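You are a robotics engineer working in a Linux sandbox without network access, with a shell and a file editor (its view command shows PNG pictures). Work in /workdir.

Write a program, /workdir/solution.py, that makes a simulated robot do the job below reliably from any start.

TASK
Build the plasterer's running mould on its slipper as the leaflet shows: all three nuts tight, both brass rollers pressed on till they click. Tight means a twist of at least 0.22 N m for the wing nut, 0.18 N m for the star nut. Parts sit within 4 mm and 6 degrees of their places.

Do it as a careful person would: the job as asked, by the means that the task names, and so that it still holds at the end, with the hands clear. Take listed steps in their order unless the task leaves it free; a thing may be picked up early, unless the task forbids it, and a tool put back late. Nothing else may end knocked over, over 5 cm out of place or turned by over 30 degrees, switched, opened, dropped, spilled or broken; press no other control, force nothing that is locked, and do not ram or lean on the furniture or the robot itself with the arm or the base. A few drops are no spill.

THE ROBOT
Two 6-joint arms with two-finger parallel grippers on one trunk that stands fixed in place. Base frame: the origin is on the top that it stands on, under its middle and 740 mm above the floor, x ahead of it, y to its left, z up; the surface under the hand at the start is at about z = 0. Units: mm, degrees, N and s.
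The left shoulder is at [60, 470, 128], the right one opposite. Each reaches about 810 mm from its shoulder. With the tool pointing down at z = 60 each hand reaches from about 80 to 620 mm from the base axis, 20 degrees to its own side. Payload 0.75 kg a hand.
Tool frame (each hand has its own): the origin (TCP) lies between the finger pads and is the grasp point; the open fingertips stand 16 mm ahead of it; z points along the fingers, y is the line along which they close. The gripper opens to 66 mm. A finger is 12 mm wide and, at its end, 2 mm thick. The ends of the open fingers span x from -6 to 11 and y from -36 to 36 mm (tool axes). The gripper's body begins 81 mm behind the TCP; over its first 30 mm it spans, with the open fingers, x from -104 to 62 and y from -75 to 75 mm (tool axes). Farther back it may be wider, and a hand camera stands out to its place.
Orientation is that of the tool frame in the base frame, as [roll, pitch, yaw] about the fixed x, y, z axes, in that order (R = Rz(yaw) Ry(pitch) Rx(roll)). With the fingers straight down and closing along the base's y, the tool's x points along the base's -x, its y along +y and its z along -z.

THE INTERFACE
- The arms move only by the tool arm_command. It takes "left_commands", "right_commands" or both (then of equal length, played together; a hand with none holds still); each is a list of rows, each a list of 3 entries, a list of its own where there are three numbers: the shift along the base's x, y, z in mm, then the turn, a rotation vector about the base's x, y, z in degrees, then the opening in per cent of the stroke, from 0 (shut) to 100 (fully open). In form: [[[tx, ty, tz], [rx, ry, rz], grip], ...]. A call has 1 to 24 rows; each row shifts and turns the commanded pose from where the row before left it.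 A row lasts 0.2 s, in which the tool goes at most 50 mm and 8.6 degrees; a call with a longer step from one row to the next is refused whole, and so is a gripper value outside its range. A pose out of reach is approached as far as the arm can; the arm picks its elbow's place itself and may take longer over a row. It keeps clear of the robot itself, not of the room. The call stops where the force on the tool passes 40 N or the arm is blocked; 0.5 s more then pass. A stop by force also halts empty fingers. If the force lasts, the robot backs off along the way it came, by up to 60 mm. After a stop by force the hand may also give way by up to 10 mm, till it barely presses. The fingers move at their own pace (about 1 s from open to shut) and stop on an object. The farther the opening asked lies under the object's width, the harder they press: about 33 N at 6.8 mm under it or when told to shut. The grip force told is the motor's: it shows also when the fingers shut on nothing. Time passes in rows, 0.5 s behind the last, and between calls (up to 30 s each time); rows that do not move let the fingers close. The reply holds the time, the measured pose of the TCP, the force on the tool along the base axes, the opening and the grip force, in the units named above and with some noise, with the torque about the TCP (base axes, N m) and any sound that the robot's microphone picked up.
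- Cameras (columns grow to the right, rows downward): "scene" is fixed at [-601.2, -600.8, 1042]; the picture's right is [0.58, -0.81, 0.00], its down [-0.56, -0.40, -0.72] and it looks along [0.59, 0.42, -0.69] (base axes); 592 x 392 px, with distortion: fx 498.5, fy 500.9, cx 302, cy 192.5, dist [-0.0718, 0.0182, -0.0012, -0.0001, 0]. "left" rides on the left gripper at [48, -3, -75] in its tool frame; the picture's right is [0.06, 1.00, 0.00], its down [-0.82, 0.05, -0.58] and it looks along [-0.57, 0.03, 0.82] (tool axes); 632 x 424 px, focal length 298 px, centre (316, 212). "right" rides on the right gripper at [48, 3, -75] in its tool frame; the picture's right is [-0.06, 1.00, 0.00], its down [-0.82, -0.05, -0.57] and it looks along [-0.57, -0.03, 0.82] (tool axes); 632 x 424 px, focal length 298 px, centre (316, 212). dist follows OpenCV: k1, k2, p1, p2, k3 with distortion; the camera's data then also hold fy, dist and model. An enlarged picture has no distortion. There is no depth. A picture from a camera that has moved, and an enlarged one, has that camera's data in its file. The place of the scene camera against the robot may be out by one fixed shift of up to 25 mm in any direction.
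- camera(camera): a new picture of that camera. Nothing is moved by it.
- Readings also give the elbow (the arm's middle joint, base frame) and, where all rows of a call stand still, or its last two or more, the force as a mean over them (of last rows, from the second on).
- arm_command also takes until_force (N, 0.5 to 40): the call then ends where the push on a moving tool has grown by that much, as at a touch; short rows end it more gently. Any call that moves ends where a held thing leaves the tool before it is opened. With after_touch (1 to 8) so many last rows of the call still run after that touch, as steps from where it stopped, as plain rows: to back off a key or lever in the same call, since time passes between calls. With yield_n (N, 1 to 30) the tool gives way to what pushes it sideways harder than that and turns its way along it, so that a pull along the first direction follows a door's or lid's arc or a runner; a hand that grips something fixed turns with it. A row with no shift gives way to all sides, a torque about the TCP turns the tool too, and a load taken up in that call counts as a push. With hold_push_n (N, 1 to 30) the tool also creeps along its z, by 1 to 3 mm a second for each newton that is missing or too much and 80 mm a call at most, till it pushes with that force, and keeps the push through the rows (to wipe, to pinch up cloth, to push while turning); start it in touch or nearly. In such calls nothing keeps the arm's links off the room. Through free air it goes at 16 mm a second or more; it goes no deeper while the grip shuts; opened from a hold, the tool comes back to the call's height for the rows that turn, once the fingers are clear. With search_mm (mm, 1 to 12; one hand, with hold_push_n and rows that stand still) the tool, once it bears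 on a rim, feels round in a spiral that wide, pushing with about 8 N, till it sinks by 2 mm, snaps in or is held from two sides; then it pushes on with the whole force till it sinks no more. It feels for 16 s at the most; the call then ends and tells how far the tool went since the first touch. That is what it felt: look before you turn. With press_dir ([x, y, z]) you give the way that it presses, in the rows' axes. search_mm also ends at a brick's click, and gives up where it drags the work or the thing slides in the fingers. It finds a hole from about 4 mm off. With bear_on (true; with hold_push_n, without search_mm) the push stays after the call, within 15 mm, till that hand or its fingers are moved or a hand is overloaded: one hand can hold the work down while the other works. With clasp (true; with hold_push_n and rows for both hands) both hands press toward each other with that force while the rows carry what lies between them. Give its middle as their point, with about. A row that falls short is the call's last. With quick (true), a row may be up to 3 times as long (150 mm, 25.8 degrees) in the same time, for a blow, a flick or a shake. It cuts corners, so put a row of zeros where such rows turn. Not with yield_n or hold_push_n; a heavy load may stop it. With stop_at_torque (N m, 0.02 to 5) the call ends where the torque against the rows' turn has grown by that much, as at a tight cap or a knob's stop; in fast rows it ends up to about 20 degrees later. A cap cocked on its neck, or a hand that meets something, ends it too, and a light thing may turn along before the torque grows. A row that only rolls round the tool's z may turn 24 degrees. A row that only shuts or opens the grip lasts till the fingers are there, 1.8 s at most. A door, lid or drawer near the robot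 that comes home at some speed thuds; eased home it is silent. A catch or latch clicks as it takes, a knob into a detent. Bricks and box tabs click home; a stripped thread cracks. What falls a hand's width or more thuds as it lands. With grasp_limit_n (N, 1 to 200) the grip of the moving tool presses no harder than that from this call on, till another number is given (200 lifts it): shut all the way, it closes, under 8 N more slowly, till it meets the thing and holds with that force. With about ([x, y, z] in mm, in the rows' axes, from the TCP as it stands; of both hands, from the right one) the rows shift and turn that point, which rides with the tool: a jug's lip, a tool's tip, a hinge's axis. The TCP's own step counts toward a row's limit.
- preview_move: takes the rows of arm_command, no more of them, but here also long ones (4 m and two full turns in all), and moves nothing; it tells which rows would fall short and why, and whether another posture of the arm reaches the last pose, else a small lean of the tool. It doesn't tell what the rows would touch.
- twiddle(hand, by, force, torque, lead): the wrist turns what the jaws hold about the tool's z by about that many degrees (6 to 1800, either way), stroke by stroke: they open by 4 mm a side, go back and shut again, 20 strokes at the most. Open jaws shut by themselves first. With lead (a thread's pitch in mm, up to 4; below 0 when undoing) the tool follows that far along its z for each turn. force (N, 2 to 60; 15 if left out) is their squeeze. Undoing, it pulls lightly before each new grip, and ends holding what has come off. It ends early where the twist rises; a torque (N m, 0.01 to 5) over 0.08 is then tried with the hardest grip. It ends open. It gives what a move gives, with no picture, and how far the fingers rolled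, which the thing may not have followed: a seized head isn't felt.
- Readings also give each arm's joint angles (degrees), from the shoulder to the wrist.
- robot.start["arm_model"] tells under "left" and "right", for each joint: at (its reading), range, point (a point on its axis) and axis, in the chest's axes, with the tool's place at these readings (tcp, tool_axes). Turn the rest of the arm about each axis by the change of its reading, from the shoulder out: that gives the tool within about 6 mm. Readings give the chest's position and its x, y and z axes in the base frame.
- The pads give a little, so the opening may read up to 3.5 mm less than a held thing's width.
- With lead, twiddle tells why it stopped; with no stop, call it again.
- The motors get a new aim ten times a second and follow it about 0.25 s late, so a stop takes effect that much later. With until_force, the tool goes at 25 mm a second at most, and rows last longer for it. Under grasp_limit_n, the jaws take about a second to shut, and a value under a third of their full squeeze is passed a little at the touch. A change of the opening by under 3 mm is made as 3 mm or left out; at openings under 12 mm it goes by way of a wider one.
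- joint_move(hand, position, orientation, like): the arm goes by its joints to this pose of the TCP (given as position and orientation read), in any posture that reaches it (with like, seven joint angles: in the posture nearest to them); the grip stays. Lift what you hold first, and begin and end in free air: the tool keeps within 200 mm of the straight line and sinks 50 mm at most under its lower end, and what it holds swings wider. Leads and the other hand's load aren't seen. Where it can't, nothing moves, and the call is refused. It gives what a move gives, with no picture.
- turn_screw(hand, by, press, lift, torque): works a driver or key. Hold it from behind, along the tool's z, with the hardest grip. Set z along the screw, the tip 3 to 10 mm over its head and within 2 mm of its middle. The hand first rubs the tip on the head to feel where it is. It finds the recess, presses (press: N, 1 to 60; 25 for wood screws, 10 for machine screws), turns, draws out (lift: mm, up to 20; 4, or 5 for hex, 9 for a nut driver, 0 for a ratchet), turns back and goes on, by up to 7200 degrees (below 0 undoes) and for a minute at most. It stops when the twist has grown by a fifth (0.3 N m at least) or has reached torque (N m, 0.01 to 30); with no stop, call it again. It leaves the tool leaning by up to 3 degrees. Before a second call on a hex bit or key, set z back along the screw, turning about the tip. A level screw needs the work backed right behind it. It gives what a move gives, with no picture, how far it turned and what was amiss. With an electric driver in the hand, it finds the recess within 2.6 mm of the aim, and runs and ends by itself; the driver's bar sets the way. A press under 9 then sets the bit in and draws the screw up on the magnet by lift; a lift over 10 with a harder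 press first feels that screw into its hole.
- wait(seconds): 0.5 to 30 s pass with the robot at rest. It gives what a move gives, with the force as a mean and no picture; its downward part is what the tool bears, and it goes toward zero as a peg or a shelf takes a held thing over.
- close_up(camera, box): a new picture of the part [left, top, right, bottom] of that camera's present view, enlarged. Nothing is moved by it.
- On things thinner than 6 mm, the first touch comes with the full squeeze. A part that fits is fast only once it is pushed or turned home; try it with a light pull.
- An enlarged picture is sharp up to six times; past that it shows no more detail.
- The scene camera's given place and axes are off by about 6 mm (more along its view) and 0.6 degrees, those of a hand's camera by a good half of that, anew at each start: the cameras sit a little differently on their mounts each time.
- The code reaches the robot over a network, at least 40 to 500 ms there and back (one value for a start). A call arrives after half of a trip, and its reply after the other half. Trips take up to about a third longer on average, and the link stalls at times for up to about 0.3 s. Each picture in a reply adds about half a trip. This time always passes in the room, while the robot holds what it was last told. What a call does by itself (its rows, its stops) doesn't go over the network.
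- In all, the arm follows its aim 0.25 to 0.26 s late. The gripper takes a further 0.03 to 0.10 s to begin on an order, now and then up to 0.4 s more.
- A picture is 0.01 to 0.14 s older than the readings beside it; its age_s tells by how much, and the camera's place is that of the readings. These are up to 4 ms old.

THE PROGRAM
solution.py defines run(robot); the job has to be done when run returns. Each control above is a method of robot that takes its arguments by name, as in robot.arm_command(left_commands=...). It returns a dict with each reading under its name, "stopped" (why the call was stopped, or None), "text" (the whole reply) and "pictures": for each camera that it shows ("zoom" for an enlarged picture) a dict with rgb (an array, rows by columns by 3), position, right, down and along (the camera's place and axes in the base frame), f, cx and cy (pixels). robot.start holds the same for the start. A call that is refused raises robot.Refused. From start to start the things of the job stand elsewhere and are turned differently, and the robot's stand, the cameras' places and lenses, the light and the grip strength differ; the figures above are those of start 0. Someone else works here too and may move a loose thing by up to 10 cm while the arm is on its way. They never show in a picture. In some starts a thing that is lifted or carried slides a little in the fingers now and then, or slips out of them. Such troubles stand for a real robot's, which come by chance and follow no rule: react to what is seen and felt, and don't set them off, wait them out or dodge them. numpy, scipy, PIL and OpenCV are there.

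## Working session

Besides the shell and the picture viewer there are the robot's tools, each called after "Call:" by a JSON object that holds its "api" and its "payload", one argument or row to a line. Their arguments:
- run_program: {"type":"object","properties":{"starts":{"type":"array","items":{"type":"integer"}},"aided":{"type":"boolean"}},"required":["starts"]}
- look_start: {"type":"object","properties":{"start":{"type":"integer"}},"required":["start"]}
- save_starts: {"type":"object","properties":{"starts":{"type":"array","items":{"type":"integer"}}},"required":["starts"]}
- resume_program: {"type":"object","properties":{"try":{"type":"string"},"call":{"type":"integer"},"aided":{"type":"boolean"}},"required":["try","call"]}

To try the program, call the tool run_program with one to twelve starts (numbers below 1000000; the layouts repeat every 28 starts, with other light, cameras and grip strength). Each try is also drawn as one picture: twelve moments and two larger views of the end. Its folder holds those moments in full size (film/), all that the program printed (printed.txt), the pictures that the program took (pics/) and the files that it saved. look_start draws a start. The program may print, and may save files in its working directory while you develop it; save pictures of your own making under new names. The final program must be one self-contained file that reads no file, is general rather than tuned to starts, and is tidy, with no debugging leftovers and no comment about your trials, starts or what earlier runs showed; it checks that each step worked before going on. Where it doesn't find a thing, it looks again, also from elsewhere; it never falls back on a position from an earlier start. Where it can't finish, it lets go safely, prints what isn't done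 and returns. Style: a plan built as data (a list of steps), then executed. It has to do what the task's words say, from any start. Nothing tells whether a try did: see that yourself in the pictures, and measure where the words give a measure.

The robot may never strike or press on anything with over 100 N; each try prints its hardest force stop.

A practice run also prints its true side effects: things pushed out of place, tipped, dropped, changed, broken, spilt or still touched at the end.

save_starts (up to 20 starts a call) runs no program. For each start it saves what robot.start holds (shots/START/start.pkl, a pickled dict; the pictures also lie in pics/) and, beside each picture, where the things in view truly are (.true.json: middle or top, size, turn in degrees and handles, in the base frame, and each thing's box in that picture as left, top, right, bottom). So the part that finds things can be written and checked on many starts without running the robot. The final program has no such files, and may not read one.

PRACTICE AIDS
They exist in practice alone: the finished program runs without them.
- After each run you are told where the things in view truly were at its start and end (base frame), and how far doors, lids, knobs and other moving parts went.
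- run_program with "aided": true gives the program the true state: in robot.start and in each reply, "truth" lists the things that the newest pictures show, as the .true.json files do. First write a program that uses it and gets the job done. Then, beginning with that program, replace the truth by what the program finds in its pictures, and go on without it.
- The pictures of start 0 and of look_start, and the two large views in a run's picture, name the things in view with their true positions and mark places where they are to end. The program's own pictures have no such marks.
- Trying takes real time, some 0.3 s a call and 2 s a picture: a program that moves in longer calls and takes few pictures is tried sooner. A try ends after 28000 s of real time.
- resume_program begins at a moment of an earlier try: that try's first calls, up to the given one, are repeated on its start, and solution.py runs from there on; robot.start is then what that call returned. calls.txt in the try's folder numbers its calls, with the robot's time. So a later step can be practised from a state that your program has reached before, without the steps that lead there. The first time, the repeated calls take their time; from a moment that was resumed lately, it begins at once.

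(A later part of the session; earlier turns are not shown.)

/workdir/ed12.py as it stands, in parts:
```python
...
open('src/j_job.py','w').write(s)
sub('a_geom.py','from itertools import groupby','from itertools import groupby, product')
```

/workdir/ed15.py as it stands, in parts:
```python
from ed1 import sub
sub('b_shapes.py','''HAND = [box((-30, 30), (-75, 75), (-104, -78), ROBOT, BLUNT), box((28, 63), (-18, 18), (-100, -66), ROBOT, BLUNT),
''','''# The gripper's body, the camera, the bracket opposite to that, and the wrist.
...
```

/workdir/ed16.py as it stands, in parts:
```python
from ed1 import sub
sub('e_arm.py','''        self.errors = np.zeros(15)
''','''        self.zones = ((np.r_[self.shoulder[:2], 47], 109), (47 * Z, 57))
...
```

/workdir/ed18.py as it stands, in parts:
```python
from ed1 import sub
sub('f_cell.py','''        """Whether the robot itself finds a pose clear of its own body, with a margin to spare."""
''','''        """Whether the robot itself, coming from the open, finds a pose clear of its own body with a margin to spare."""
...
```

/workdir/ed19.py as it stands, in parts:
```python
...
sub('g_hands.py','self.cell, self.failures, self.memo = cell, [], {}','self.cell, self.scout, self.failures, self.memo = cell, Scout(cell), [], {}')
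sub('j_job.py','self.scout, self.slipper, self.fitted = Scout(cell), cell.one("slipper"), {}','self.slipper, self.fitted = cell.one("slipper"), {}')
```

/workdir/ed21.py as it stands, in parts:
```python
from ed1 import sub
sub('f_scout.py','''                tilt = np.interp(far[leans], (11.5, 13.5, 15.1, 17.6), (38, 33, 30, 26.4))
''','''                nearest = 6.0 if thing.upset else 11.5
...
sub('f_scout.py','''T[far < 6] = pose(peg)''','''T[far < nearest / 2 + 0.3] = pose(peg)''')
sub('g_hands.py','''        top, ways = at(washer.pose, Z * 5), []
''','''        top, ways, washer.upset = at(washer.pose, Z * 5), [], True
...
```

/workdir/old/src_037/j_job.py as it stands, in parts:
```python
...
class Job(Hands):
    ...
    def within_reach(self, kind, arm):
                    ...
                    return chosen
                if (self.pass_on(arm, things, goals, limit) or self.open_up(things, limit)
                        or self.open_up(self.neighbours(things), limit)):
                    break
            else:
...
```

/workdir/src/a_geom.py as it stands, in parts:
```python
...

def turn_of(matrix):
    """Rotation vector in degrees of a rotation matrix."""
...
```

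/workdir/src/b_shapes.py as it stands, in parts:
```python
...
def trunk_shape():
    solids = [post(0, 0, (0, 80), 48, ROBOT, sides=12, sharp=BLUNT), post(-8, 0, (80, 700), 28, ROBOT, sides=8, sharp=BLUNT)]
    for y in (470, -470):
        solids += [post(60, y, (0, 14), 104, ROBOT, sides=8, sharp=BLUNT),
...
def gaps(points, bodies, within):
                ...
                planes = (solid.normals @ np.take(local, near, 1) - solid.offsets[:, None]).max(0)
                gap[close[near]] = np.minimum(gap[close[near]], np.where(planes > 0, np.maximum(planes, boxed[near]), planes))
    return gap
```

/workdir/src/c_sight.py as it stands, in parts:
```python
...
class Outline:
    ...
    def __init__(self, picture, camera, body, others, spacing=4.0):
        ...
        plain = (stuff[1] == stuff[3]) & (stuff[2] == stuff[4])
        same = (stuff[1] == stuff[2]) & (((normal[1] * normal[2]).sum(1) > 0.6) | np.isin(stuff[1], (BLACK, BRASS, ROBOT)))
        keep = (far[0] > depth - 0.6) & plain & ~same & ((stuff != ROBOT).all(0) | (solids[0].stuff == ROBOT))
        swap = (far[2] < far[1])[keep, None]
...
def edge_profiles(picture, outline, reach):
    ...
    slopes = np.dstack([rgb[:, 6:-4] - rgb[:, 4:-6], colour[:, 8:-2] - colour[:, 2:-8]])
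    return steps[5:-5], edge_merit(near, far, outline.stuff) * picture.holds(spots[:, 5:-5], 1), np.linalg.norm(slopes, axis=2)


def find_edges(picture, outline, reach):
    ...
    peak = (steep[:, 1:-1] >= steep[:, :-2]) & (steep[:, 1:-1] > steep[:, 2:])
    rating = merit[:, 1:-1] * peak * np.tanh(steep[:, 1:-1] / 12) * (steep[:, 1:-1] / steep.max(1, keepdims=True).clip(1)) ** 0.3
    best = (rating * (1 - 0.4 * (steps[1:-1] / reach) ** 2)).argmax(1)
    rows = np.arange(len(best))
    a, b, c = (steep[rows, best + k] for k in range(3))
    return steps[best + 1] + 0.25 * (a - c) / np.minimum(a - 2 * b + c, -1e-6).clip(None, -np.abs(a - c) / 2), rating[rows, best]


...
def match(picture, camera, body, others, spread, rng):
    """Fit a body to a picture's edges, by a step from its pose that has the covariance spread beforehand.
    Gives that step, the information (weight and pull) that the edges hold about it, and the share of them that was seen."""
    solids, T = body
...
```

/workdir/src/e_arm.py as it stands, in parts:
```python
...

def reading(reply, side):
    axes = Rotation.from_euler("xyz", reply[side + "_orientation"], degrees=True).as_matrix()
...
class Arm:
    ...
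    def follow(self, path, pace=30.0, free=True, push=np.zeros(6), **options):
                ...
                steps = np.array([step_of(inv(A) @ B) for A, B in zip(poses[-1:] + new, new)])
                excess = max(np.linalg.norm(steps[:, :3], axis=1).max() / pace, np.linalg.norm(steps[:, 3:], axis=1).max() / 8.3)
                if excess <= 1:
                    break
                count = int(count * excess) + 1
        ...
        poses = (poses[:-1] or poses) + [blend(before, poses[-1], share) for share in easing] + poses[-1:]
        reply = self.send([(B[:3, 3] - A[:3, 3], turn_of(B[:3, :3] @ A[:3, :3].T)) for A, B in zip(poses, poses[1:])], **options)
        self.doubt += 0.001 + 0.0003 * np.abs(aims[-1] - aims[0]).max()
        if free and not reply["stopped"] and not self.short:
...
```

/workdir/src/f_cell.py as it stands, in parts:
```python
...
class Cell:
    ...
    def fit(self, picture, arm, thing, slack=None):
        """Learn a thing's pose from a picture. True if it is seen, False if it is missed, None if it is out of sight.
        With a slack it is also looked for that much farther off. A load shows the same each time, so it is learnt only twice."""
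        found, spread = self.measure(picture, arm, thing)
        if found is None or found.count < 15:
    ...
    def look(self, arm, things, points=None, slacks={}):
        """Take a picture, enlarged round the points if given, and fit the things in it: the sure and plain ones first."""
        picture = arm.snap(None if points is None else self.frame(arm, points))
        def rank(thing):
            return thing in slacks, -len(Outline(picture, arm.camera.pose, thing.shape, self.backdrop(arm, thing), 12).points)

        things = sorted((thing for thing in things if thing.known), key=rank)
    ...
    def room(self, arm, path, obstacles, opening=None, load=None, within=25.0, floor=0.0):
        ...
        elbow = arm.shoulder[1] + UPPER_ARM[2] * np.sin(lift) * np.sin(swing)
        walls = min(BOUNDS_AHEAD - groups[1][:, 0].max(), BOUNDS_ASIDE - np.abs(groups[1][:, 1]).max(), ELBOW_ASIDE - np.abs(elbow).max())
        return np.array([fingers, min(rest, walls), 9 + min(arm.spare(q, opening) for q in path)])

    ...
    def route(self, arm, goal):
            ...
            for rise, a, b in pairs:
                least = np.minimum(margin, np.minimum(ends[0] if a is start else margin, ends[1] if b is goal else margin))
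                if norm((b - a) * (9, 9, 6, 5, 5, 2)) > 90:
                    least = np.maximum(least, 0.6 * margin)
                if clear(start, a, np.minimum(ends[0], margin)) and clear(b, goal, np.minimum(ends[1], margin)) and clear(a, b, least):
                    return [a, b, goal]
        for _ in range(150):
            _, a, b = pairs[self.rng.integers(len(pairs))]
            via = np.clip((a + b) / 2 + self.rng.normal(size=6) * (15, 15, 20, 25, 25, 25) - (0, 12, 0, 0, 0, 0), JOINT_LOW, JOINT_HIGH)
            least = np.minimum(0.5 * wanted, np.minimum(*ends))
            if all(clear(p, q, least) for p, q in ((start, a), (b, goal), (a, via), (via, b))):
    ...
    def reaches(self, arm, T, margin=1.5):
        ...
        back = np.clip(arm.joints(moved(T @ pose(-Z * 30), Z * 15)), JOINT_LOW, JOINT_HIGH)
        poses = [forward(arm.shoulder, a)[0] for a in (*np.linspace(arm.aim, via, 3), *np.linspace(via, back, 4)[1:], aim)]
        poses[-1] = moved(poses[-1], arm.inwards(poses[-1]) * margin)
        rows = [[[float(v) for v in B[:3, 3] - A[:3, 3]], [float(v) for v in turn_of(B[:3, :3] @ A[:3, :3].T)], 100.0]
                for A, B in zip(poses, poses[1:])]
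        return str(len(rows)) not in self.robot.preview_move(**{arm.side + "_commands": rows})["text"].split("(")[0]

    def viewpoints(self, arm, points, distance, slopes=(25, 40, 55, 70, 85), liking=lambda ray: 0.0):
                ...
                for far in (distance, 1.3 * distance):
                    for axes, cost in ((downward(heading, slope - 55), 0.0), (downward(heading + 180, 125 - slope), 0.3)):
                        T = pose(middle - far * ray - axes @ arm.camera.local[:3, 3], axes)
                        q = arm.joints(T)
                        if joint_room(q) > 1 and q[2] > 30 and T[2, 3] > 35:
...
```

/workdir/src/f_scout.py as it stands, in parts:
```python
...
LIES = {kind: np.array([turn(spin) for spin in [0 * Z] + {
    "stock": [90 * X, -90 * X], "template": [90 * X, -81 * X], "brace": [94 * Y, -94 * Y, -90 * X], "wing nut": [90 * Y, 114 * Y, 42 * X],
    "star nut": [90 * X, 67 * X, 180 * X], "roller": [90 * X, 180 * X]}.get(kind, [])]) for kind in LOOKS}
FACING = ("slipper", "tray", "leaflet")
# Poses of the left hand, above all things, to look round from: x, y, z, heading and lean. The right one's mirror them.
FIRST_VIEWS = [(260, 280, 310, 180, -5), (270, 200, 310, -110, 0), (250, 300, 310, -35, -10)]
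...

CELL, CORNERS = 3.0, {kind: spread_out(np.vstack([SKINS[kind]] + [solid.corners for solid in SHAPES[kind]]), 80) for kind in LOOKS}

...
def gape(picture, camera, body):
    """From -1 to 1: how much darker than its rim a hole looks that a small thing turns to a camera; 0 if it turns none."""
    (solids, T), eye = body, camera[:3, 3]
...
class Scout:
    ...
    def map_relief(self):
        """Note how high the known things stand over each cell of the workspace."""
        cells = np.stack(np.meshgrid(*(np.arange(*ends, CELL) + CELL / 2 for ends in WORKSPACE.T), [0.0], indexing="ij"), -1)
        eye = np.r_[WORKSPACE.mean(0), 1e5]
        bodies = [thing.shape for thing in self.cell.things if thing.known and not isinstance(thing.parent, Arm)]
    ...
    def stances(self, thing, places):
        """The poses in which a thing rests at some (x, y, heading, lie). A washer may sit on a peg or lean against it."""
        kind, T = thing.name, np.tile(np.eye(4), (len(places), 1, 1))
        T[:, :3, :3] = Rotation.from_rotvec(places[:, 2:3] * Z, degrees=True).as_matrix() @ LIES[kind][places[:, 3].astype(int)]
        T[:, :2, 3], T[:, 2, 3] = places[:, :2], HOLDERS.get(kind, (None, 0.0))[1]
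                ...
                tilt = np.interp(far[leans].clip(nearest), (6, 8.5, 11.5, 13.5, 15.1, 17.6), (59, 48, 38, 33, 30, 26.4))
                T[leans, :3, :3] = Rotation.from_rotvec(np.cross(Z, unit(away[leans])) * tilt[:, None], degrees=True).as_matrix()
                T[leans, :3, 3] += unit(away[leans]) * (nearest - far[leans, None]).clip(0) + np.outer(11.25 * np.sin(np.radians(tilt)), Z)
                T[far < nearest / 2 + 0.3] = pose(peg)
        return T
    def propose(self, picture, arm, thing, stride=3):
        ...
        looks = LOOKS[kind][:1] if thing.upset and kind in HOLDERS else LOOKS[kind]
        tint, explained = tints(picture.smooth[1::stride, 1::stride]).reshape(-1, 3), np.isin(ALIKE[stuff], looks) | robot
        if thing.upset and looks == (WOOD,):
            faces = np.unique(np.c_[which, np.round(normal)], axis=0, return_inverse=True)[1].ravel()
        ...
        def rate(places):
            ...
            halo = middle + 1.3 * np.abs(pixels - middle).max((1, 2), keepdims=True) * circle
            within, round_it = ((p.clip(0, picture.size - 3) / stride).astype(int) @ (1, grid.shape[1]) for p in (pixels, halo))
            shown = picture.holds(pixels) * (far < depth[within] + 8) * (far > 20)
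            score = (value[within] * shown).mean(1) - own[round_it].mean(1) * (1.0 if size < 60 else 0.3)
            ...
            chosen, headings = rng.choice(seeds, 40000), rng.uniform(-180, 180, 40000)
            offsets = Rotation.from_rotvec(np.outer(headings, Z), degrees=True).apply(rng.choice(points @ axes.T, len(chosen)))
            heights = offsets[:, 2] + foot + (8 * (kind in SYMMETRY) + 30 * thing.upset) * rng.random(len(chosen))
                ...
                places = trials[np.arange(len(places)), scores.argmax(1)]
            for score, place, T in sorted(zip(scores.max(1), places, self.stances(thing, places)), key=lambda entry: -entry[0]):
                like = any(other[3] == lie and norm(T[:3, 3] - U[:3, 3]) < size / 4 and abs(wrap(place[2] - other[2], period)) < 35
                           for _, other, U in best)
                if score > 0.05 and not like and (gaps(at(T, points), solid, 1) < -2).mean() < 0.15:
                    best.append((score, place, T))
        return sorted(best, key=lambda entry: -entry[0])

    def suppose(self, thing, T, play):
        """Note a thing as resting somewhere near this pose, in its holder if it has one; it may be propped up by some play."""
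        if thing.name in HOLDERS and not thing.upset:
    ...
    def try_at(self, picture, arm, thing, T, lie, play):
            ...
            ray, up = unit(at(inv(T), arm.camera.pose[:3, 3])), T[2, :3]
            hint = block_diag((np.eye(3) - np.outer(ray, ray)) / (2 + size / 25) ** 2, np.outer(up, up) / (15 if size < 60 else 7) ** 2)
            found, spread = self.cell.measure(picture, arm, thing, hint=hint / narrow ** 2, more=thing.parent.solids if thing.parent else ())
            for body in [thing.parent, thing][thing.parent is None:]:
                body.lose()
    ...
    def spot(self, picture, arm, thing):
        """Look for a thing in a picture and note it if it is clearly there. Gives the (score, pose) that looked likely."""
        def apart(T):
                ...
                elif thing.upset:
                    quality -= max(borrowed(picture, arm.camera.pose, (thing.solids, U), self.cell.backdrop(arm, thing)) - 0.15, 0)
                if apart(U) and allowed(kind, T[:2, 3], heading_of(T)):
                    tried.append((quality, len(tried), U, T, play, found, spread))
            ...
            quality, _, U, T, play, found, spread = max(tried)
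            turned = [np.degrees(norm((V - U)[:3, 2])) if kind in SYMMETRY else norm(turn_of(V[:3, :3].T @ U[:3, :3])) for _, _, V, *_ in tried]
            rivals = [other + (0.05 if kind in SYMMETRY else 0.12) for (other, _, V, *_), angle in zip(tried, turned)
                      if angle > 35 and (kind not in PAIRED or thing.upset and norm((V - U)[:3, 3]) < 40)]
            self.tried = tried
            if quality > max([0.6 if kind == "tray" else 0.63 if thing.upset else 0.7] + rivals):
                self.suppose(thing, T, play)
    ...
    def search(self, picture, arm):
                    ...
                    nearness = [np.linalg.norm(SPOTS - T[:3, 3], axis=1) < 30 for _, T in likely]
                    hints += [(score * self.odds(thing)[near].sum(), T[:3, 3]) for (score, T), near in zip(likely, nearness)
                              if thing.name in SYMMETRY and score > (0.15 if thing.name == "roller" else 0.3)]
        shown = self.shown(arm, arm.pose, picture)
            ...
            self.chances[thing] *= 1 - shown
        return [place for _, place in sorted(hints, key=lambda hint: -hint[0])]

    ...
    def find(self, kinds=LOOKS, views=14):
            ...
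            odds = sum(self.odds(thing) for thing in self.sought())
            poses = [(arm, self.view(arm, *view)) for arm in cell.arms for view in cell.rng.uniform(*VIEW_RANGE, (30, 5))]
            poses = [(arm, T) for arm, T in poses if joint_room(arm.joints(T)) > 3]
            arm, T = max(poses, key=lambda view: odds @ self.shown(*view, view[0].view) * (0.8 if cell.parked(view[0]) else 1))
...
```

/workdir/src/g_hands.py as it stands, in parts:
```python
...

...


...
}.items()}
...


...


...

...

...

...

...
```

```bash
cd /workdir && cat > ed22.py <<'EOF'
from ed1 import sub
f='b_shapes.py'
sub(f,'''    solids = [post(0, 0, (0, 80), 48, ROBOT, sides=12, sharp=BLUNT), post(''','''    solids = [post(0, 0, (0, 80), 48, ROBOT, sides=12, sharp=BLUNT),
              post(''')
sub(f,'''                gap[close[near]] = np.minimum(gap[close[near]], np.where(planes > 0, np.maximum(planes, boxed[near]), planes))
''','''                away = np.where(planes > 0, np.maximum(planes, boxed[near]), planes)
                gap[close[near]] = np.minimum(gap[close[near]], away)
''')
f='c_sight.py'
sub(f,'''        same = (stuff[1] == stuff[2]) & (((normal[1] * normal[2]).sum(1) > 0.6) | np.isin(stuff[1], (BLACK, BRASS, ROBOT)))
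''','''        smooth = ((normal[1] * normal[2]).sum(1) > 0.6) | np.isin(stuff[1], (BLACK, BRASS, ROBOT))
        same = (stuff[1] == stuff[2]) & smooth
''')
sub(f,'''    return steps[5:-5], edge_merit(near, far, outline.stuff) * picture.holds(spots[:, 5:-5], 1), np.linalg.norm(slopes, axis=2)
''','''    merit = edge_merit(near, far, outline.stuff) * picture.holds(spots[:, 5:-5], 1)
    return steps[5:-5], merit, np.linalg.norm(slopes, axis=2)
''')
sub(f,'''    rating = merit[:, 1:-1] * peak * np.tanh(steep[:, 1:-1] / 12) * (steep[:, 1:-1] / steep.max(1, keepdims=True).clip(1)) ** 0.3
''','''    standing_out = (steep[:, 1:-1] / steep.max(1, keepdims=True).clip(1)) ** 0.3
    rating = merit[:, 1:-1] * peak * np.tanh(steep[:, 1:-1] / 12) * standing_out
''')
sub(f,'''    return steps[best + 1] + 0.25 * (a - c) / np.minimum(a - 2 * b + c, -1e-6).clip(None, -np.abs(a - c) / 2), rating[rows, best]
''','''    bend = np.minimum(a - 2 * b + c, -1e-6).clip(None, -np.abs(a - c) / 2)
    return steps[best + 1] + 0.25 * (a - c) / bend, rating[rows, best]
''')
sub(f,'''    Gives that step, the information (weight and pull) that the edges hold about it, and the share of them that was seen."""''',
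'''    Gives that step, the information (weight and pull) that the edges hold about it, and the share of them seen."""''')
f='e_arm.py'
sub(f,'''                excess = max(np.linalg.norm(steps[:, :3], axis=1).max() / pace, np.linalg.norm(steps[:, 3:], axis=1).max() / 8.3)
''','''                excess = max(np.linalg.norm(steps[:, :3], axis=1).max() / pace,
                             np.linalg.norm(steps[:, 3:], axis=1).max() / 8.3)
''')
sub(f,'''        reply = self.send([(B[:3, 3] - A[:3, 3], turn_of(B[:3, :3] @ A[:3, :3].T)) for A, B in zip(poses, poses[1:])], **options)
''','''        reply = self.send(shifts_and_turns(poses), **options)
''')
sub(f,'''def reading(reply, side):''','''def shifts_and_turns(poses):
    """The base-frame steps that lead through some poses."""
    return [(B[:3, 3] - A[:3, 3], turn_of(B[:3, :3] @ A[:3, :3].T)) for A, B in zip(poses, poses[1:])]


def reading(reply, side):''')
f='f_cell.py'
sub(f,'''        With a slack it is also looked for that much farther off. A load shows the same each time, so it is learnt only twice."""''',
'''        With a slack it is also looked for that much farther off.
        A load shows the same each time, so it is learnt only twice."""''')
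sub(f,'''"""Take a picture, enlarged round the points if given, and fit the things in it: the sure and plain ones first."""''',
'''"""Take a picture, enlarged round any points given, and fit the things in it: sure and plain ones first."""''')
sub(f,'''            return thing in slacks, -len(Outline(picture, arm.camera.pose, thing.shape, self.backdrop(arm, thing), 12).points)
''','''            edges = Outline(picture, arm.camera.pose, thing.shape, self.backdrop(arm, thing), 12)
            return thing in slacks, -len(edges.points)
''')
sub(f,'''BOUNDS_ASIDE - np.abs(groups[1][:, 1]).max(), ELBOW''','''BOUNDS_ASIDE - np.abs(groups[1][:, 1]).max(),
                    ELBOW''')
sub(f,'''                least = np.minimum(margin, np.minimum(ends[0] if a is start else margin, ends[1] if b is goal else margin))
''','''                leaving, arriving = np.minimum(ends, margin)
                least = np.minimum(leaving if a is start else margin, arriving if b is goal else margin)
''')
sub(f,'''                if clear(start, a, np.minimum(ends[0], margin)) and clear(b, goal, np.minimum(ends[1], margin)) and clear(a, b, least):
''','''                if clear(start, a, leaving) and clear(b, goal, arriving) and clear(a, b, least):
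''')
sub(f,'''            via = np.clip((a + b) / 2 + self.rng.normal(size=6) * (15, 15, 20, 25, 25, 25) - (0, 12, 0, 0, 0, 0), JOINT_LOW, JOINT_HIGH)
''','''            detour = self.rng.normal(size=6) * (15, 15, 20, 25, 25, 25) - (0, 12, 0, 0, 0, 0)
            via = np.clip((a + b) / 2 + detour, JOINT_LOW, JOINT_HIGH)
''')
sub(f,'''        poses = [forward(arm.shoulder, a)[0] for a in (*np.linspace(arm.aim, via, 3), *np.linspace(via, back, 4)[1:], aim)]
''','''        path = (*np.linspace(arm.aim, via, 3), *np.linspace(via, back, 4)[1:], aim)
        poses = [forward(arm.shoulder, joints)[0] for joints in path]
''')
sub(f,'''        rows = [[[float(v) for v in B[:3, 3] - A[:3, 3]], [float(v) for v in turn_of(B[:3, :3] @ A[:3, :3].T)], 100.0]
                for A, B in zip(poses, poses[1:])]
''','''        rows = [[shift.tolist(), spin.tolist(), 100.0] for shift, spin in shifts_and_turns(poses)]
''')
sub(f,'''                    for axes, cost in ((downward(heading, slope - 55), 0.0), (downward(heading + 180, 125 - slope), 0.3)):
''','''                    for axes, cost in ((downward(heading, slope - 55), 0.0),
                                       (downward(heading + 180, 125 - slope), 0.3)):
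''')
f='f_scout.py'
sub(f,'''    "stock": [90 * X, -90 * X], "template": [90 * X, -81 * X], "brace": [94 * Y, -94 * Y, -90 * X], "wing nut": [90 * Y, 114 * Y, 42 * X],
    "star nut": [90 * X, 67 * X, 180 * X], "roller": [90 * X, 180 * X]}.get(kind, [])]) for kind in LOOKS}
''','''    "stock": [90 * X, -90 * X], "template": [90 * X, -81 * X], "brace": [94 * Y, -94 * Y, -90 * X],
    "wing nut": [90 * Y, 114 * Y, 42 * X], "star nut": [90 * X, 67 * X, 180 * X], "roller": [90 * X, 180 * X],
}.get(kind, [])]) for kind in LOOKS}
''')
sub(f,'''CELL, CORNERS = 3.0, {kind''','''CELL = 3.0
CORNERS = {kind''')
sub(f,'''"""From -1 to 1: how much darker than its rim a hole looks that a small thing turns to a camera; 0 if it turns none."""''',
'''"""From -1 to 1: how much darker than its rim the hole looks that a small thing turns to a camera; 0 for none."""''')
sub(f,'''        cells = np.stack(np.meshgrid(*(np.arange(*ends, CELL) + CELL / 2 for ends in WORKSPACE.T), [0.0], indexing="ij"), -1)
''','''        xs, ys = (np.arange(*ends, CELL) + CELL / 2 for ends in WORKSPACE.T)
        cells = np.stack(np.meshgrid(xs, ys, [0.0], indexing="ij"), -1)
''')
sub(f,'''"""The poses in which a thing rests at some (x, y, heading, lie). A washer may sit on a peg or lean against it."""''',
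'''"""The poses in which a thing rests at some (x, y, heading, lie). A washer may sit on a peg or lean on it."""''')
sub(f,'''Rotation.from_rotvec(places[:, 2:3] * Z, degrees=True).as_matrix() @''','''turns(places[:, 2:3] * Z).as_matrix() @''')
sub(f,'''                T[leans, :3, :3] = Rotation.from_rotvec(np.cross(Z, unit(away[leans])) * tilt[:, None], degrees=True).as_matrix()
                T[leans, :3, 3] += unit(away[leans]) * (nearest - far[leans, None]).clip(0) + np.outer(11.25 * np.sin(np.radians(tilt)), Z)
''','''                outwards, rise = unit(away[leans]), 11.25 * np.sin(np.radians(tilt))
                T[leans, :3, :3] = turns(np.cross(Z, outwards) * tilt[:, None]).as_matrix()
                T[leans, :3, 3] += outwards * (nearest - far[leans, None]).clip(0) + np.outer(rise, Z)
''')
sub(f,'''Rotation.from_rotvec(np.outer(headings, Z), degrees=True).apply''','''turns(np.outer(headings, Z)).apply''')
sub('a_geom.py','''def turn_of(matrix):''','''def turns(vectors):
    """Many rotations at once, of rotation vectors in degrees."""
    return Rotation.from_rotvec(vectors, degrees=True)


def turn_of(matrix):''')
sub(f,'''        tint, explained = tints(picture.smooth[1::stride, 1::stride]).reshape(-1, 3), np.isin(ALIKE[stuff], looks) | robot
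''','''        tint = tints(picture.smooth[1::stride, 1::stride]).reshape(-1, 3)
        explained = np.isin(ALIKE[stuff], looks) | robot
''')
sub(f,'''@ (1, grid.shape[1]) for p in (pixels, halo))''','''@ (1, grid.shape[1])
                                for p in (pixels, halo))''')
sub(f,'''            for score, place, T in sorted(zip(scores.max(1), places, self.stances(thing, places)), key=lambda entry: -entry[0]):
                like = any(other[3] == lie and norm(T[:3, 3] - U[:3, 3]) < size / 4 and abs(wrap(place[2] - other[2], period)) < 35
                           for _, other, U in best)
''','''            rated = zip(scores.max(1), places, self.stances(thing, places))
            for score, place, T in sorted(rated, key=first, reverse=True):
                like = any(other[3] == lie and norm(T[:3, 3] - U[:3, 3]) < size / 4
                           and abs(wrap(place[2] - other[2], period)) < 35 for _, other, U in best)
''')
sub(f,'''sorted(best, key=lambda entry: -entry[0])''','''sorted(best, key=first, reverse=True)''')
sub(f,'''sorted(hints, key=lambda hint: -hint[0])''','''sorted(hints, key=first, reverse=True)''')
sub(f,'''"""Note a thing as resting somewhere near this pose, in its holder if it has one; it may be propped up by some play."""''',
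'''"""Note a thing as resting near this pose, in its holder if it has one; it may be propped up by some play."""''')
sub(f,'''(2 + size / 25) ** 2, np.outer(up, up)''','''(2 + size / 25) ** 2,
                              np.outer(up, up)''')
sub(f,'''            found, spread = self.cell.measure(picture, arm, thing, hint=hint / narrow ** 2, more=thing.parent.solids if thing.parent else ())
''','''            holder = thing.parent.solids if thing.parent else ()
            found, spread = self.cell.measure(picture, arm, thing, hint=hint / narrow ** 2, more=holder)
''')
sub(f,'''"""Look for a thing in a picture and note it if it is clearly there. Gives the (score, pose) that looked likely."""''',
'''"""Look for a thing in a picture and note it if it is clearly there. Gives the likely (score, pose)."""''')
sub(f,'''                    quality -= max(borrowed(picture, arm.camera.pose, (thing.solids, U), self.cell.backdrop(arm, thing)) - 0.15, 0)
''','''                    share = borrowed(picture, arm.camera.pose, (thing.solids, U), self.cell.backdrop(arm, thing))
                    quality -= max(share - 0.15, 0)
''')
sub(f,'''norm(turn_of(V[:3, :3].T @ U[:3, :3])) for _, _, V''','''norm(turn_of(V[:3, :3].T @ U[:3, :3]))
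                      for _, _, V''')
sub(f,'''            self.tried = tried
''','')
sub(f,'''                    hints += [(score * self.odds(thing)[near].sum(), T[:3, 3]) for (score, T)''','''                    hints += [(score * self.odds(thing)[near].sum(), T[:3, 3])
                              for (score, T)''')
sub(f,'''            poses = [(arm, self.view(arm, *view)) for arm in cell.arms for view''','''            poses = [(arm, self.view(arm, *view))
                     for arm in cell.arms for view''')
sub(f,'''            arm, T = max(poses, key=lambda view: odds @ self.shown(*view, view[0].view) * (0.8 if cell.parked(view[0]) else 1))
''','''            hopes = [odds @ self.shown(arm, T, arm.view) * (0.8 if cell.parked(arm) else 1) for arm, T in poses]
            arm, T = poses[np.argmax(hopes)]
''')
sub(f,'''cell.go_and_see(hand, spread_out(points, 12), distance, liking''','''cell.go_and_see(hand, spread_out(points, 12), distance,
                                                     liking''')
f='g_hands.py'
sub(f,'''    return [Grip(cost + (lean / 35) ** 2 + abs(skew) / 20 + abs(roll) / 8, pinch(spot(heading, lean), heading + skew, lean, roll),
                 pinch(spot(heading, lean), heading, lean, stays * roll), width, np.array([0, 0, 0, abs(roll), 0, abs(skew)]) / 2)
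''','''    return [Grip(cost + (lean / 35) ** 2 + abs(skew) / 20 + abs(roll) / 8,
                 pinch(spot(heading, lean), heading + skew, lean, roll),
                 pinch(spot(heading, lean), heading, lean, stays * roll),
                 width, np.array([0, 0, 0, abs(roll), 0, abs(skew)]) / 2)
''')
s=open('src/'+f).read();a=s.index('    "washer": grips(0.4');b=s.index('}.items()}\nFINE')
sub(f,s[a:b],'''    "washer": grips(0.4, 21.5, ALL_ROUND, LEANS) + grips(1.6, 21.5, ALL_ROUND, LEANS, 0.3)
    + grips((0, 0, 5.6), 21.5, ALL_ROUND, SLANTED, 0.5, rolls=(-8, 0, 8), stays=0.8)
    + grips((0, 0, 5.6), 21.5, ALL_ROUND, SLANTED, 2.0, rolls=(-24, -16, 16, 24), stays=0.8)
    + grips((0, 0, 3.3), 21.5, ALL_ROUND, SLANTED, 0.5, rolls=(-24, -16, 16, 24), stays=0.8)
    + grips((0, 0, 3.3), 21.5, ALL_ROUND, SLANTED, 1.5, rolls=(-32, 32), stays=0.8),
    "wing nut": grips(3.0, 15, ACROSS, LEANS) + grips(3.5, 15, ACROSS, STEEP, rolls=TILTS)
    + grips((0, 0, 16), 41, (0, 180), LEANS, 0.5)
    + grips((0, -15.5, 17), 3.6, (90, 270), STEEP, 1.5, (-40, -20, 0, 20, 40), (-15, 0, 15))
    + grips((0, 15.5, 17), 3.6, (90, 270), STEEP, 1.5, (-40, -20, 0, 20, 40), (-15, 0, 15)),
    "star nut": grips((0, 0, 22.5), 30, range(30, 360, 60), LEANS, 0, (-20, -10, 0, 10, 20))
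    + grips((0, 0, 22.5), 31, ALL_ROUND, STEEP, 1.0, rolls=(0,) + TILTS) + grips(19.0, 31, ALL_ROUND, STRETCHED, 1.5)
    + grips((0, 0, 24), 31, ALL_ROUND, (-28, -20, -14, -8, 8, 14, 20, 28), 4.0,
            rolls=(-30, -16, -10, -5, 5, 10, 16, 30), shy=6),
    "roller": grips(4.0, 24, ALL_ROUND, LEANS) + grips((0, 0, 12), 24, ALL_ROUND, STEEP, rolls=TILTS)
    + grips(9.0, 24, ALL_ROUND, STRETCHED, 1.0) + grips(10.0, 23, ALL_ROUND, STRETCHED, 3.0, shy=5)
    + grips(11.0, 23, ALL_ROUND, STRETCHED, 6.0, shy=8) + grips(11.0, 23, ALL_ROUND, STRETCHED, 10.0, shy=11),
''')
sub(f,'''((-42.5, -10.75, 138), 25, ALONG_X, 0), ((11, 2, 124.75), 2.5, ALONG_Z, 1),
                 ((11.5, -10.75, 70), 29, ALONG_X, 2), ((-47, -10.75, 113), 26.5, ALONG_Z, 3)]
    + [((11.5, y, 70), 29, ALONG_X, 4) for y in (-15.4, -6.1)],''','''((-42.5, -10.75, 138), 25, ALONG_X, 0),
                 ((11, 2, 124.75), 2.5, ALONG_Z, 1), ((11.5, -10.75, 70), 29, ALONG_X, 2),
                 ((-47, -10.75, 113), 26.5, ALONG_Z, 3)] + [((11.5, y, 70), 29, ALONG_X, 4) for y in (-15.4, -6.1)],''')
sub(f,'''for heading in ACROSS], 0)] + [((0, y, 17)''','''for heading in ACROSS], 0)]
    + [((0, y, 17)''')
sub(f,'''    return sorted((grip._replace(cost=grip.cost + cost) for grip, cost in zip(RIGHTING[kind], costs) if cost < np.inf), key=first)
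''','''    ways = [grip._replace(cost=grip.cost + cost) for grip, cost in zip(RIGHTING[kind], costs) if cost < np.inf]
    return sorted(ways, key=first)
''')
sub(f,'''"""The shift for each mm of height by which a hand comes to a pose and leaves it. Near the robot, it follows its lean."""''',
'''"""The shift for each mm of height by which a hand comes to a pose and leaves it: near the robot, along its lean."""'''.replace('by which a hand comes to a pose and leaves it','as a hand comes to a pose or leaves it'))
sub(f,'''> level + 2], T) for solids, T in bodies]''','''> level + 2], T)
                    for solids, T in bodies]''')
sub(f,'''"""How ill a tool pose suits an arm; infinite where it is out of reach. Poses like those that failed count as ill."""''',
'''"""How ill a tool pose suits an arm; infinite out of its reach. Poses like those that failed count as ill."""''')
sub(f,'''        return failed + 1.0 / joint_room(q) + 0.3 * (q[3] / 60) ** 2 + (max(50 - q[2], 0) / 30) ** 2 + 0.2 * (q[5] / 170) ** 2
''','''        posture = 0.3 * (q[3] / 60) ** 2 + (max(50 - q[2], 0) / 30) ** 2 + 0.2 * (q[5] / 170) ** 2
        return failed + 1.0 / joint_room(q) + posture
''')
sub(f,'''            here = unit(thing.pose[:3, 3] - arm.camera.pose[:3, 3])
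            if attempt == 2 or not self.cell.go_and_see(arm, at(thing.pose, SKINS[thing.name][::20]), 170, liking=lambda ray: -ray @ here):
''','''            here, points = unit(thing.pose[:3, 3] - arm.camera.pose[:3, 3]), at(thing.pose, SKINS[thing.name][::20])
            if attempt == 2 or not self.cell.go_and_see(arm, points, 170, liking=lambda ray: -ray @ here):
''')
sub(f,'''        if self.crowding(arm, thing.pose @ local, max(opening - 4, 0), thing, self.footing(thing, thing.pose)) == np.inf:
''','''        level = self.footing(thing, thing.pose)
        if self.crowding(arm, thing.pose @ local, max(opening - 4, 0), thing, level) == np.inf:
''')
sub(f,'''            T = self.tool_for(arm, goal)
            return min(self.ending(arm, T, arm.clamp, arm.load, self.footing(arm.load, goal)), 50) + min(self.strain(arm, T), 50) / 100
''','''            T, level = self.tool_for(arm, goal), self.footing(arm.load, goal)
            return min(self.ending(arm, T, arm.clamp, arm.load, level), 50) + min(self.strain(arm, T), 50) / 100
''')
sub(f,'''                depth = cast(obstacles + [(arm.fingers.solids, near), (thing.solids, near @ thing.local)], eye, unit(target - eye))[0]
''','''                carried = [(arm.fingers.solids, near), (thing.solids, near @ thing.local)]
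                depth = cast(obstacles + carried, eye, unit(target - eye))[0]
''')
sub(f,'''"""Bring the load to one of the goals, on a thing or on the bench, and let go of it there; gives its pose on that."""''',
'''"""Bring the load to one of the goals, on a thing or on the bench, and let go; gives its pose on that."""''')
sub(f,'''        entry = max(entry, rise)
''','''        entry = max(entry, rise)
        within, spreads = (0.6, (0.4, 0.4, 1.5, 0.5, 0.5, 1.5)) if entry > rise else (1.0, (1, 1, 0.1, 0.1, 0.1, 2))
''')
sub(f,'''0.6 if entry > rise else 1.0, at(thing.local, mouth))''','''within, at(thing.local, mouth))''')
sub(f,'''goal(), (0.4, 0.4, 1.5, 0.5, 0.5, 1.5) if entry > rise else (1, 1, 0.1, 0.1, 0.1, 2))
                return''','''goal(), spreads)
                return''')
s=open('src/'+f).read();a=s.index('        """The hand\'s ways of drawing');b=s.index('    def stroke(self')
sub(f,s[a:b],'''        """Ways of drawing a corner of the shut fingertips along some points at a washer: (cost, tool poses)."""
        level, ways = self.footing(washer, washer.pose), []
        for grip in grips(0, 0, headings, (-52, -45, -38, 38, 45, 52)):
            path = [pose(point) @ grip.pose for point in points]
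            cost = sum(self.strain(arm, T) + self.crowding(arm, T, 0, washer, level) for T in path)
            ways.append((4 * grip.cost + cost, path))
        return ways

''')
s=open('src/'+f).read();a=s.index('                ways += [(cost + abs(skew)');b=s.index('        return self.stroke(arm, washer, ways)')
sub(f,s[a:b],'''                for skew in range(-30, 31, 10):
                    for cost, path in self.strokes(arm, washer, points, (heading + skew - 90, heading + skew + 90)):
                        nearness = 20 / max(arm.spare(arm.joints(path[0]), 0), 1)
                        ways.append((cost + abs(skew) / 10 - 2 * ray[0] + nearness, path, end))
''')
s=open('src/'+f).read();a=s.index('        rays = [turn(Z * heading) @ X for heading in range(0, 360, 15)]');b=s.index('        tried = []\n')
sub(f,s[a:b],'''        def cost(way):
            via, end = way
            return (norm(via - start) + norm(end - via)) / 6 - min(gap(end, end), 32) - end[0] / 8

        rays, least = [turn(Z * heading) @ X for heading in range(0, 360, 15)], min(gap(start, start), 11.5) - 0.3
        bends = [start + ray * far for ray in rays for far in (7, 14, 24)]
        bends = [via for via in bends if gap(start, via) > least and gap(via, via) > 12]
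        ways = [(via, via + ray * far) for via in bends for ray in rays[::2] for far in (10, 25, 40)]
        ways = [(via, end) for via, end in ways if gap(via, end) > 12
                and all(self.footing(washer, pose(end * (1, 1, 0) + 11 * ray)) == level for ray in rays[::6])]
''')
sub(f,'''        for via, end in ways:
            if len(tried)''','''        for via, end in sorted(ways, key=cost):
            if len(tried)''')
f='j_job.py'
sub(f,'''WAYS_ON = {"stock": WayOn(18.0, (0, 0, -18), 4.0), "brace": WayOn(31.0, (0, -41, 0), 4.0), "washer": WayOn(19.0, (0, 0, 0), 10.0),
           "wing nut": WayOn(6.5, (0, 0, 0), 3.5), "template": WayOn(16.5, (12, 0, FLANGE), 5.0),
           "star nut": WayOn(7.0, (0, 0, 0), 4.0), "roller": WayOn(8.5, (0, 0, 0), 5.0)}
''','''WAYS_ON = {"stock": WayOn(18.0, (0, 0, -18), 4.0), "brace": WayOn(31.0, (0, -41, 0), 4.0),
           "washer": WayOn(19.0, (0, 0, 0), 10.0), "wing nut": WayOn(6.5, (0, 0, 0), 3.5),
           "template": WayOn(16.5, (12, 0, FLANGE), 5.0), "star nut": WayOn(7.0, (0, 0, 0), 4.0),
           "roller": WayOn(8.5, (0, 0, 0), 5.0)}
''')
sub(f,'''"""Where to put a thing down for this arm: in its holder, on the work, which both arms reach, or on the bench; (parent, pose)."""''',
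'''"""Where to put a thing down for this arm, as (parent, pose):
        in its holder, on the work, which both arms reach, or on the bench."""''')
sub(f,'''        spots = [spot for spot in spots if not any(norm((body.pose - spot[1])[:3, 3]) < 20 for body in self.cell.things)]
''','''        spots = [(on, T) for on, T in spots if not any(norm((body.pose - T)[:3, 3]) < 20 for body in self.cell.things)]
''')
sub(f,'''        period = SYMMETRY.get(things[0].name, 360)
''','''        period = SYMMETRY.get(things[0].name, 360)
        headings = range(0, period, {"brace": 180, "stock": 360, "template": 360}.get(things[0].name, 30))
''')
sub(f,'''                     for heading in range(0, period, {"brace": 180, "stock": 360, "template": 360}.get(things[0].name, 30))}''','''                     for heading in headings}''')
sub(f,'''"""Bring one of some things that are hard to get at into the open: upright, or else so that it can be stood up."""''',
'''"""Bring one of some things that are hard to get at into the open: upright, or so that it can be stood up."""''')
sub(f,'''                elif self.move_to([arm], [thing], None, poses, limit) or thing.name == "washer" and self.drag(arm, thing, poses):
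                    return True
''','''                elif (self.move_to([arm], [thing], None, poses, limit)
                      or thing.name == "washer" and self.drag(arm, thing, poses)):
                    return True
''')
sub(f,'''goals, 1.5 * FAIR) for a in range(0, 360, 30)}''','''goals, 1.5 * FAIR)
                 for a in range(0, 360, 30)}''')
sub(f,'''@ turn(Z * spin)) for a, move in moves.items()''','''@ turn(Z * spin))
                for a, move in moves.items()''')
sub(f,'''                if self.pass_on(arm, things, goals, limit) or self.open_up(things + self.neighbours(things, within), limit):
''','''                if (self.pass_on(arm, things, goals, limit)
                        or self.open_up(things + self.neighbours(things, within), limit)):
''')
sub(f,'''opening, within=10) for roll in range''','''opening, within=10)
                 for roll in range''')
sub(f,'''            return slipper.pose @ pose(np.r_[nut.local[:2, 3], height + thread.height], downward(heading_of(nut.local) + thread.ahead))
''','''            place = np.r_[nut.local[:2, 3], height + thread.height]
            return slipper.pose @ pose(place, downward(heading_of(nut.local) + thread.ahead))
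''')
sub(f,'''for a in ALL_ROUND[::2]]) for share in''','''for a in ALL_ROUND[::2]])
                   for share in''')
EOF
python3 ed22.py && python3 wrapit.py -v; grep -n "turns\b" src/*.py | head -20; grep -n "log(" src/*.py | grep -v "^\S*\s*log(" | cut -c1-150; cat off.py
```

```text
src/a_geom.py:21:def turns(vectors):
src/e_arm.py:35:def shifts_and_turns(poses):
src/e_arm.py:197:        reply = self.send(shifts_and_turns(poses), **options)
src/f_cell.py:227:        rows = [[shift.tolist(), spin.tolist(), 100.0] for shift, spin in shifts_and_turns(poses)]
src/f_scout.py:18:# The turns from upright with which things come to rest after a fall.
src/f_scout.py:81:    """From -1 to 1: how much darker than its rim the hole looks that a small thing turns to a camera; 0 for none."""
src/f_scout.py:136:        T[:, :3, :3] = turns(places[:, 2:3] * Z).as_matrix() @ LIES[kind][places[:, 3].astype(int)]
src/f_scout.py:151:                T[leans, :3, :3] = turns(np.cross(Z, outwards) * tilt[:, None]).as_matrix()
src/f_scout.py:195:            offsets = turns(np.outer(headings, Z)).apply(rng.choice(points @ axes.T, len(chosen)))
src/g_hands.py:30:    Closing turns the thing by their skew, and by their roll but for a share that stays."""
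src/j_job.py:152:        """The longest run of readings through which the last joint turns the open hand clear of everything."""
src/c_sight.py:101:# Typical log(red / green), log(blue / green) and log brightness of each stuff.
src/c_sight.py:109:    logs = np.log(rgb + 8.0)
src/c_sight.py:110:    return np.stack([logs[..., 0] - logs[..., 1], logs[..., 2] - logs[..., 1], np.log(rgb.mean(-1) + 12.0)], -1)
# offline helpers: exec(open('off.py').read())
import os,glob,json,pickle,sys
os.environ['OMP_NUM_THREADS']='1'
exec(''.join(open(f).read() for f in sorted(glob.glob('/workdir/src/*.py'))))
from PIL import Image
np.set_printoptions(precision=2, suppress=True, linewidth=200)
rng=np.random.default_rng(0)
def load_pic(path):
    d=json.load(open(path[:-4]+'.json'));d['rgb']=np.array(Image.open(path).convert('RGB'));return Picture(d)
def run_pics(run):
    calls=[int(l.split()[0]) for l in open(run+'/calls.txt') if l.split()[-1] in('camera','close_up')]
    files=[f for f in sorted(glob.glob(run+'/pics/*.png'),key=lambda f:int(os.path.basename(f).split('_')[0])) if not os.path.basename(f).startswith('000')]
    return dict(zip(calls[-len(files):],files))
def others_of(f):
    op,links=f['arm2']
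    return [(SHAPES[n],T) for n,T in f['others']]+[(finger_shape(op),links[0]),(HAND,links[0]),(LINK,links[1]),(LINK,links[2]),TRUNK,(finger_shape(f['opening']),f['tool'])]
def overlay(pic,cam,body,others,im=None):
    im=pic.rgb.copy() if im is None else im
    o=Outline(pic,cam,body,others,5)
    if len(o.points):
        off,w=find_edges(pic,o,3)
        for p,a,b in zip(o.pixels,off,w): cv2.circle(im,tuple(int(v) for v in np.round(p*8)),7,(0,255,255) if b>.25 and abs(a)<1.2 else (255,0,255),-1,cv2.LINE_AA,3)
    return im
_m = sys.modules['devmod'] = type(sys)('devmod')
for _k, _v in list(globals().items()):
    if isinstance(_v, type) and _v.__module__ == __name__: setattr(_m, _k, _v)
def log(*a): print(*a)
def load_ck(path):
    obj,n=pickle.load(open(path,'rb'));cell=obj if isinstance(obj,Cell) else obj.cell
    for t in cell.things: t.solids=SHAPES[t.name]
    for a in cell.arms: a.fingers.solids = finger_shape(a.opening)
    return obj
Cell.reaches=lambda s,a,T: True
def truth_cell(s):
    class Rb: start=pickle.load(open(f'/workdir/shots/{s}/start.pkl','rb'))
    c=Cell(Rb);d=json.load(open(f'/workdir/shots/{s}/pics/000_scene.true.json'))['things']
    src=open('/workdir/devhooks.py').read();exec(src[src.index('def from_truth'):src.index('def checkpoint')],globals());from_truth(c,d);return c
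```

```bash
cd /workdir && cat > fin.py <<'EOF'
import ast,glob,re,sys,builtins
src=''.join(open(f).read() for f in sorted(glob.glob('/workdir/src/*.py')))
src=''.join(l for l in src.splitlines(True) if not l.strip().startswith('log('))
tree=ast.parse(src);compile(src,'solution.py','exec')
# unused names
loads=[n.id for n in ast.walk(tree) if isinstance(n,ast.Name) and isinstance(n.ctx,ast.Load)]+[n.attr for n in ast.walk(tree) if isinstance(n,ast.Attribute) and isinstance(n.ctx,ast.Load)]
strs=[n.value for n in ast.walk(tree) if isinstance(n,ast.Constant) and isinstance(n.value,str)]
defined=set(dir(builtins))
for n in ast.walk(tree):
    if isinstance(n,(ast.FunctionDef,ast.ClassDef)):
        defined.add(n.name)
        if n.name not in loads+strs and not n.name.startswith('__') and n.name!='run': print('unused def',n.name)
    if isinstance(n,ast.alias): defined.add(n.asname or n.name); (n.asname or n.name) in loads or print('unused import',n.name)
    if isinstance(n,ast.arg): defined.add(n.arg)
    if isinstance(n,ast.ExceptHandler) and n.name: defined.add(n.name)
    if isinstance(n,ast.Name) and isinstance(n.ctx,ast.Store): defined.add(n.id); n.id in loads+['_'] or print('unused name',n.id,n.lineno)
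    if isinstance(n,ast.Attribute) and isinstance(n.ctx,ast.Store) and n.attr not in loads+strs: print('unused attr',n.attr,n.lineno)
    if isinstance(n,ast.FunctionDef):
        L={m.id for m in ast.walk(n) if isinstance(m,ast.Name) and isinstance(m.ctx,ast.Load)}
        for m in ast.walk(n):
            if isinstance(m,ast.Name) and isinstance(m.ctx,ast.Store) and m.id not in L and m.id!='_': print('unused local',n.name,m.id)
        for a in n.args.args:
            if a.arg not in L and a.arg not in('self','kind','arm'): print('unused arg',n.name,a.arg)
for n in ast.walk(tree):
    if isinstance(n,ast.Name) and n.id not in defined: print('UNDEFINED',n.id,n.lineno)
print('long',[(k+1,len(l)) for k,l in enumerate(src.split('\n')) if len(l)>120],'lines',src.count('\n'))
open(sys.argv[1] if len(sys.argv)>1 else '/workdir/solution.py','w').write(src)
EOF
python3 fin.py /tmp/w/final.py; (timeout 500 python3 dry.py 0 3 6 > d1.txt 2>&1 &) ; timeout 500 python3 dry.py 7 12 20 > d2.txt 2>&1; sleep 5; cat d1.txt d2.txt
```

```text
unused local route rise
unused local grab seen
unused local tighten stroke
long [] lines 2495
0 50s np 418 [r brac>198,71,22 3.1] stoc 2.5 brac 2.5 brac 2.6 wash 5.1 [r wash>250,-4,146 8.4] wash 2.8 wing 3.1 w192 [r wing>250,-4,146 3.2] wing 2.6 w192 temp 2.7 star 6.2 w336 roll 3.0 press 1.3 [l roll>250,-4,146 4.0] roll 2.6 press 1.3
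3 62s np 239 [r brac>198,72,22 2.9] stoc 2.5 brac 2.5 brac 2.6 wash 3.7 [DRAG 26,-341>31,-308>34,-307 12 0.0] [r wash>250,-3,146 4.3] wash 2.8 wing 3.1 w192 [r wing>250,-3,146 4.3] wing 2.6 w192 temp 2.7 star 3.3 w336 roll 2.7 press 1.3 [l roll>250,-3,146 4.3] roll 2.7 press 1.3
7 66s np 444 [r brac>198,71,22 2.9] stoc 2.5 brac 2.7 brac 2.6 wash 8.3 [DRAG 8,-279>35,-296>38,-296 12 0.0] [r wash>250,-4,146 3.8] wash 2.8 wing 3.1 w192 [r wing>250,-4,146 4.1] wing 2.6 w192 temp 2.7 star 3.1 w336 roll 2.7 press 1.3 [l roll>250,-4,146 5.5] roll 2.6 press 1.3
12 40s np 237 [r brac>198,68,22 2.9] stoc 2.5 brac 2.5 brac 2.6 wash 3.6 [r wash>250,-7,146 8.2] wash 2.8 wing 2.9 w192 [r wing>250,-7,146 3.7] wing 2.6 w192 temp 2.7 star 4.1 w336 roll 2.9 press 1.3 [l roll>250,-7,146 4.2] roll 2.6 press 1.3
20 41s np 213 [r brac>198,72,22 2.9] stoc 2.5 brac 2.5 brac 2.6 wash 4.6 [r wash>250,-3,146 8.2] wash 2.8 wing 3.1 w192 [r wing>250,-3,146 4.1] wing 2.6 w192 temp 2.7 star 3.0 w336 roll 3.1 press 1.3 [l roll>250,-3,146 3.8] roll 2.6 press 1.3
```

```bash
cd /workdir && grep -n "met something" -B14 -A12 runs/048_start228/log.txt | grep -v "  fit \|   spot" | cut -c1-260; cat runs/048_start228/printed.txt
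```

```text
352-[193 333s] preview right hand would fall short: row 6 (row 6: the arm would mee
353-[198 333s] preview right hand would fall short: row 6 (row 6: the arm would mee
354-[199 333s] preview right hand would fall short: row 6 (row 6: the arm would mee
355-[200 333s] preview right hand would fall short: row 6 (row 6: the arm would mee
356-[201 333s] preview right hand would fall short: row 6 (row 6: the arm would mee
357-[202 333s] preview right hand would fall short: row 5, 6 (row 5: the arm would 
358-[203 333s] preview right hand would fall short: row 5, 6 (row 5: the arm would 
359-[203 333s] move washer cost 4.022886595184633 [ -3.86   6.68  14.95 140.61 -81.18  35.06] 30.599341431155413
364-[215 357s]    off [ 0.35 -0.51  2.5   0.26 -0.18 -0.05] False
365-[216 358s] arm_command {} stopped: stopped in row 1 (right hand): the force on the tool passed its limit at 40 N (the readings are from after the stop); the commanded pose is now the measured one 
366:[216 358s] TROUBLE the right hand met something
367-[216 358s] LOST washer [  22.66 -287.46    8.02   -0.      0.   -114.21]
368-[216 358s] LOST washer [  21.16 -339.89   14.58    1.29   35.87   -0.13]
369-[216 358s] LOST wing nut [  79.29 -327.07    8.     -0.01   -0.    169.88]
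370-[216 358s] LOST wing nut [  65.18 -265.5     8.      0.01   -0.   -166.49]
fit washer (right): the right hand met something
step 20 real 3312 sim 1657
```

```bash
cd /workdir && cat d1.txt | tail -2; for r in runs/038_* runs/048_*; do echo "$r: $(grep TROUBLE $r/log.txt | sed 's/.*TROUBLE the //' | uniq -c | tr -s ' ' | tr '\n' ';' | cut -c1-330)"; done
```

```text
3 62s np 239 [r brac>198,72,22 2.9] stoc 2.5 brac 2.5 brac 2.6 wash 3.7 [DRAG 26,-341>31,-308>34,-307 12 0.0] [r wash>250,-3,146 4.3] wash 2.8 wing 3.1 w192 [r wing>250,-3,146 4.3] wing 2.6 w192 temp 2.7 star 3.3 w336 roll 2.7 press 1.3 [l roll>250,-3,146 4.3] roll 2.7 press 1.3
6 42s np 257 nt:leaflet [l brac>198,71,22 5.1] stoc 2.5 brac 2.5 brac 2.6 wash 3.7 [r wash>250,-4,146 9.7] wash 2.8 wing 2.9 w192 [r wing>250,-4,146 3.1] wing 2.6 w192 temp 2.7 star 7.7 w336 roll 3.2 press 1.3 [l roll>250,-4,146 4.3] roll 2.6 press 1.3
runs/038_start14: 
runs/038_start15: 
runs/038_start16: 
runs/038_start17:  1 roller isn't where it was;
runs/038_start18:  1 brace slipped out of the fingers; 1 washer slipped out of the fingers; 1 wing nut slipped out of the fingers; 1 fingers missed the wing nut; 1 left hand met something; 1 left arm was held up on its way; 1 wing nut slipped out of the fingers; 1 wing nut isn't where it was; 2 slipper isn't where it was; 1 slipper can't be found
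runs/038_start19: 
runs/038_start20:  1 wing nut isn't where it was;
runs/038_start21: 
runs/038_start22: 
runs/038_start23:  1 brace slipped out of the fingers; 1 star nut isn't where it was;
runs/038_start24: 
runs/038_start25: 
runs/048_start214:  1 fingers don't get round the washer; 1 star nut isn't where it was; 10 right hand can't get at the roller;
runs/048_start224: 
runs/048_start225: 
runs/048_start226:  1 star nut isn't where it was; 1 roller slipped out of the fingers;
runs/048_start227:  1 washer isn't where it should be;
runs/048_start228:  1 right hand met something;
runs/048_start229: 
runs/048_start230:  1 washer slipped out of the fingers; 1 washer lies badly in the fingers;
runs/048_start231:  1 wing nut isn't where it was;
runs/048_start232: 
runs/048_start26:  10 left hand can't get at the washer;
runs/048_start27:  1 washer slipped out of the fingers;
```

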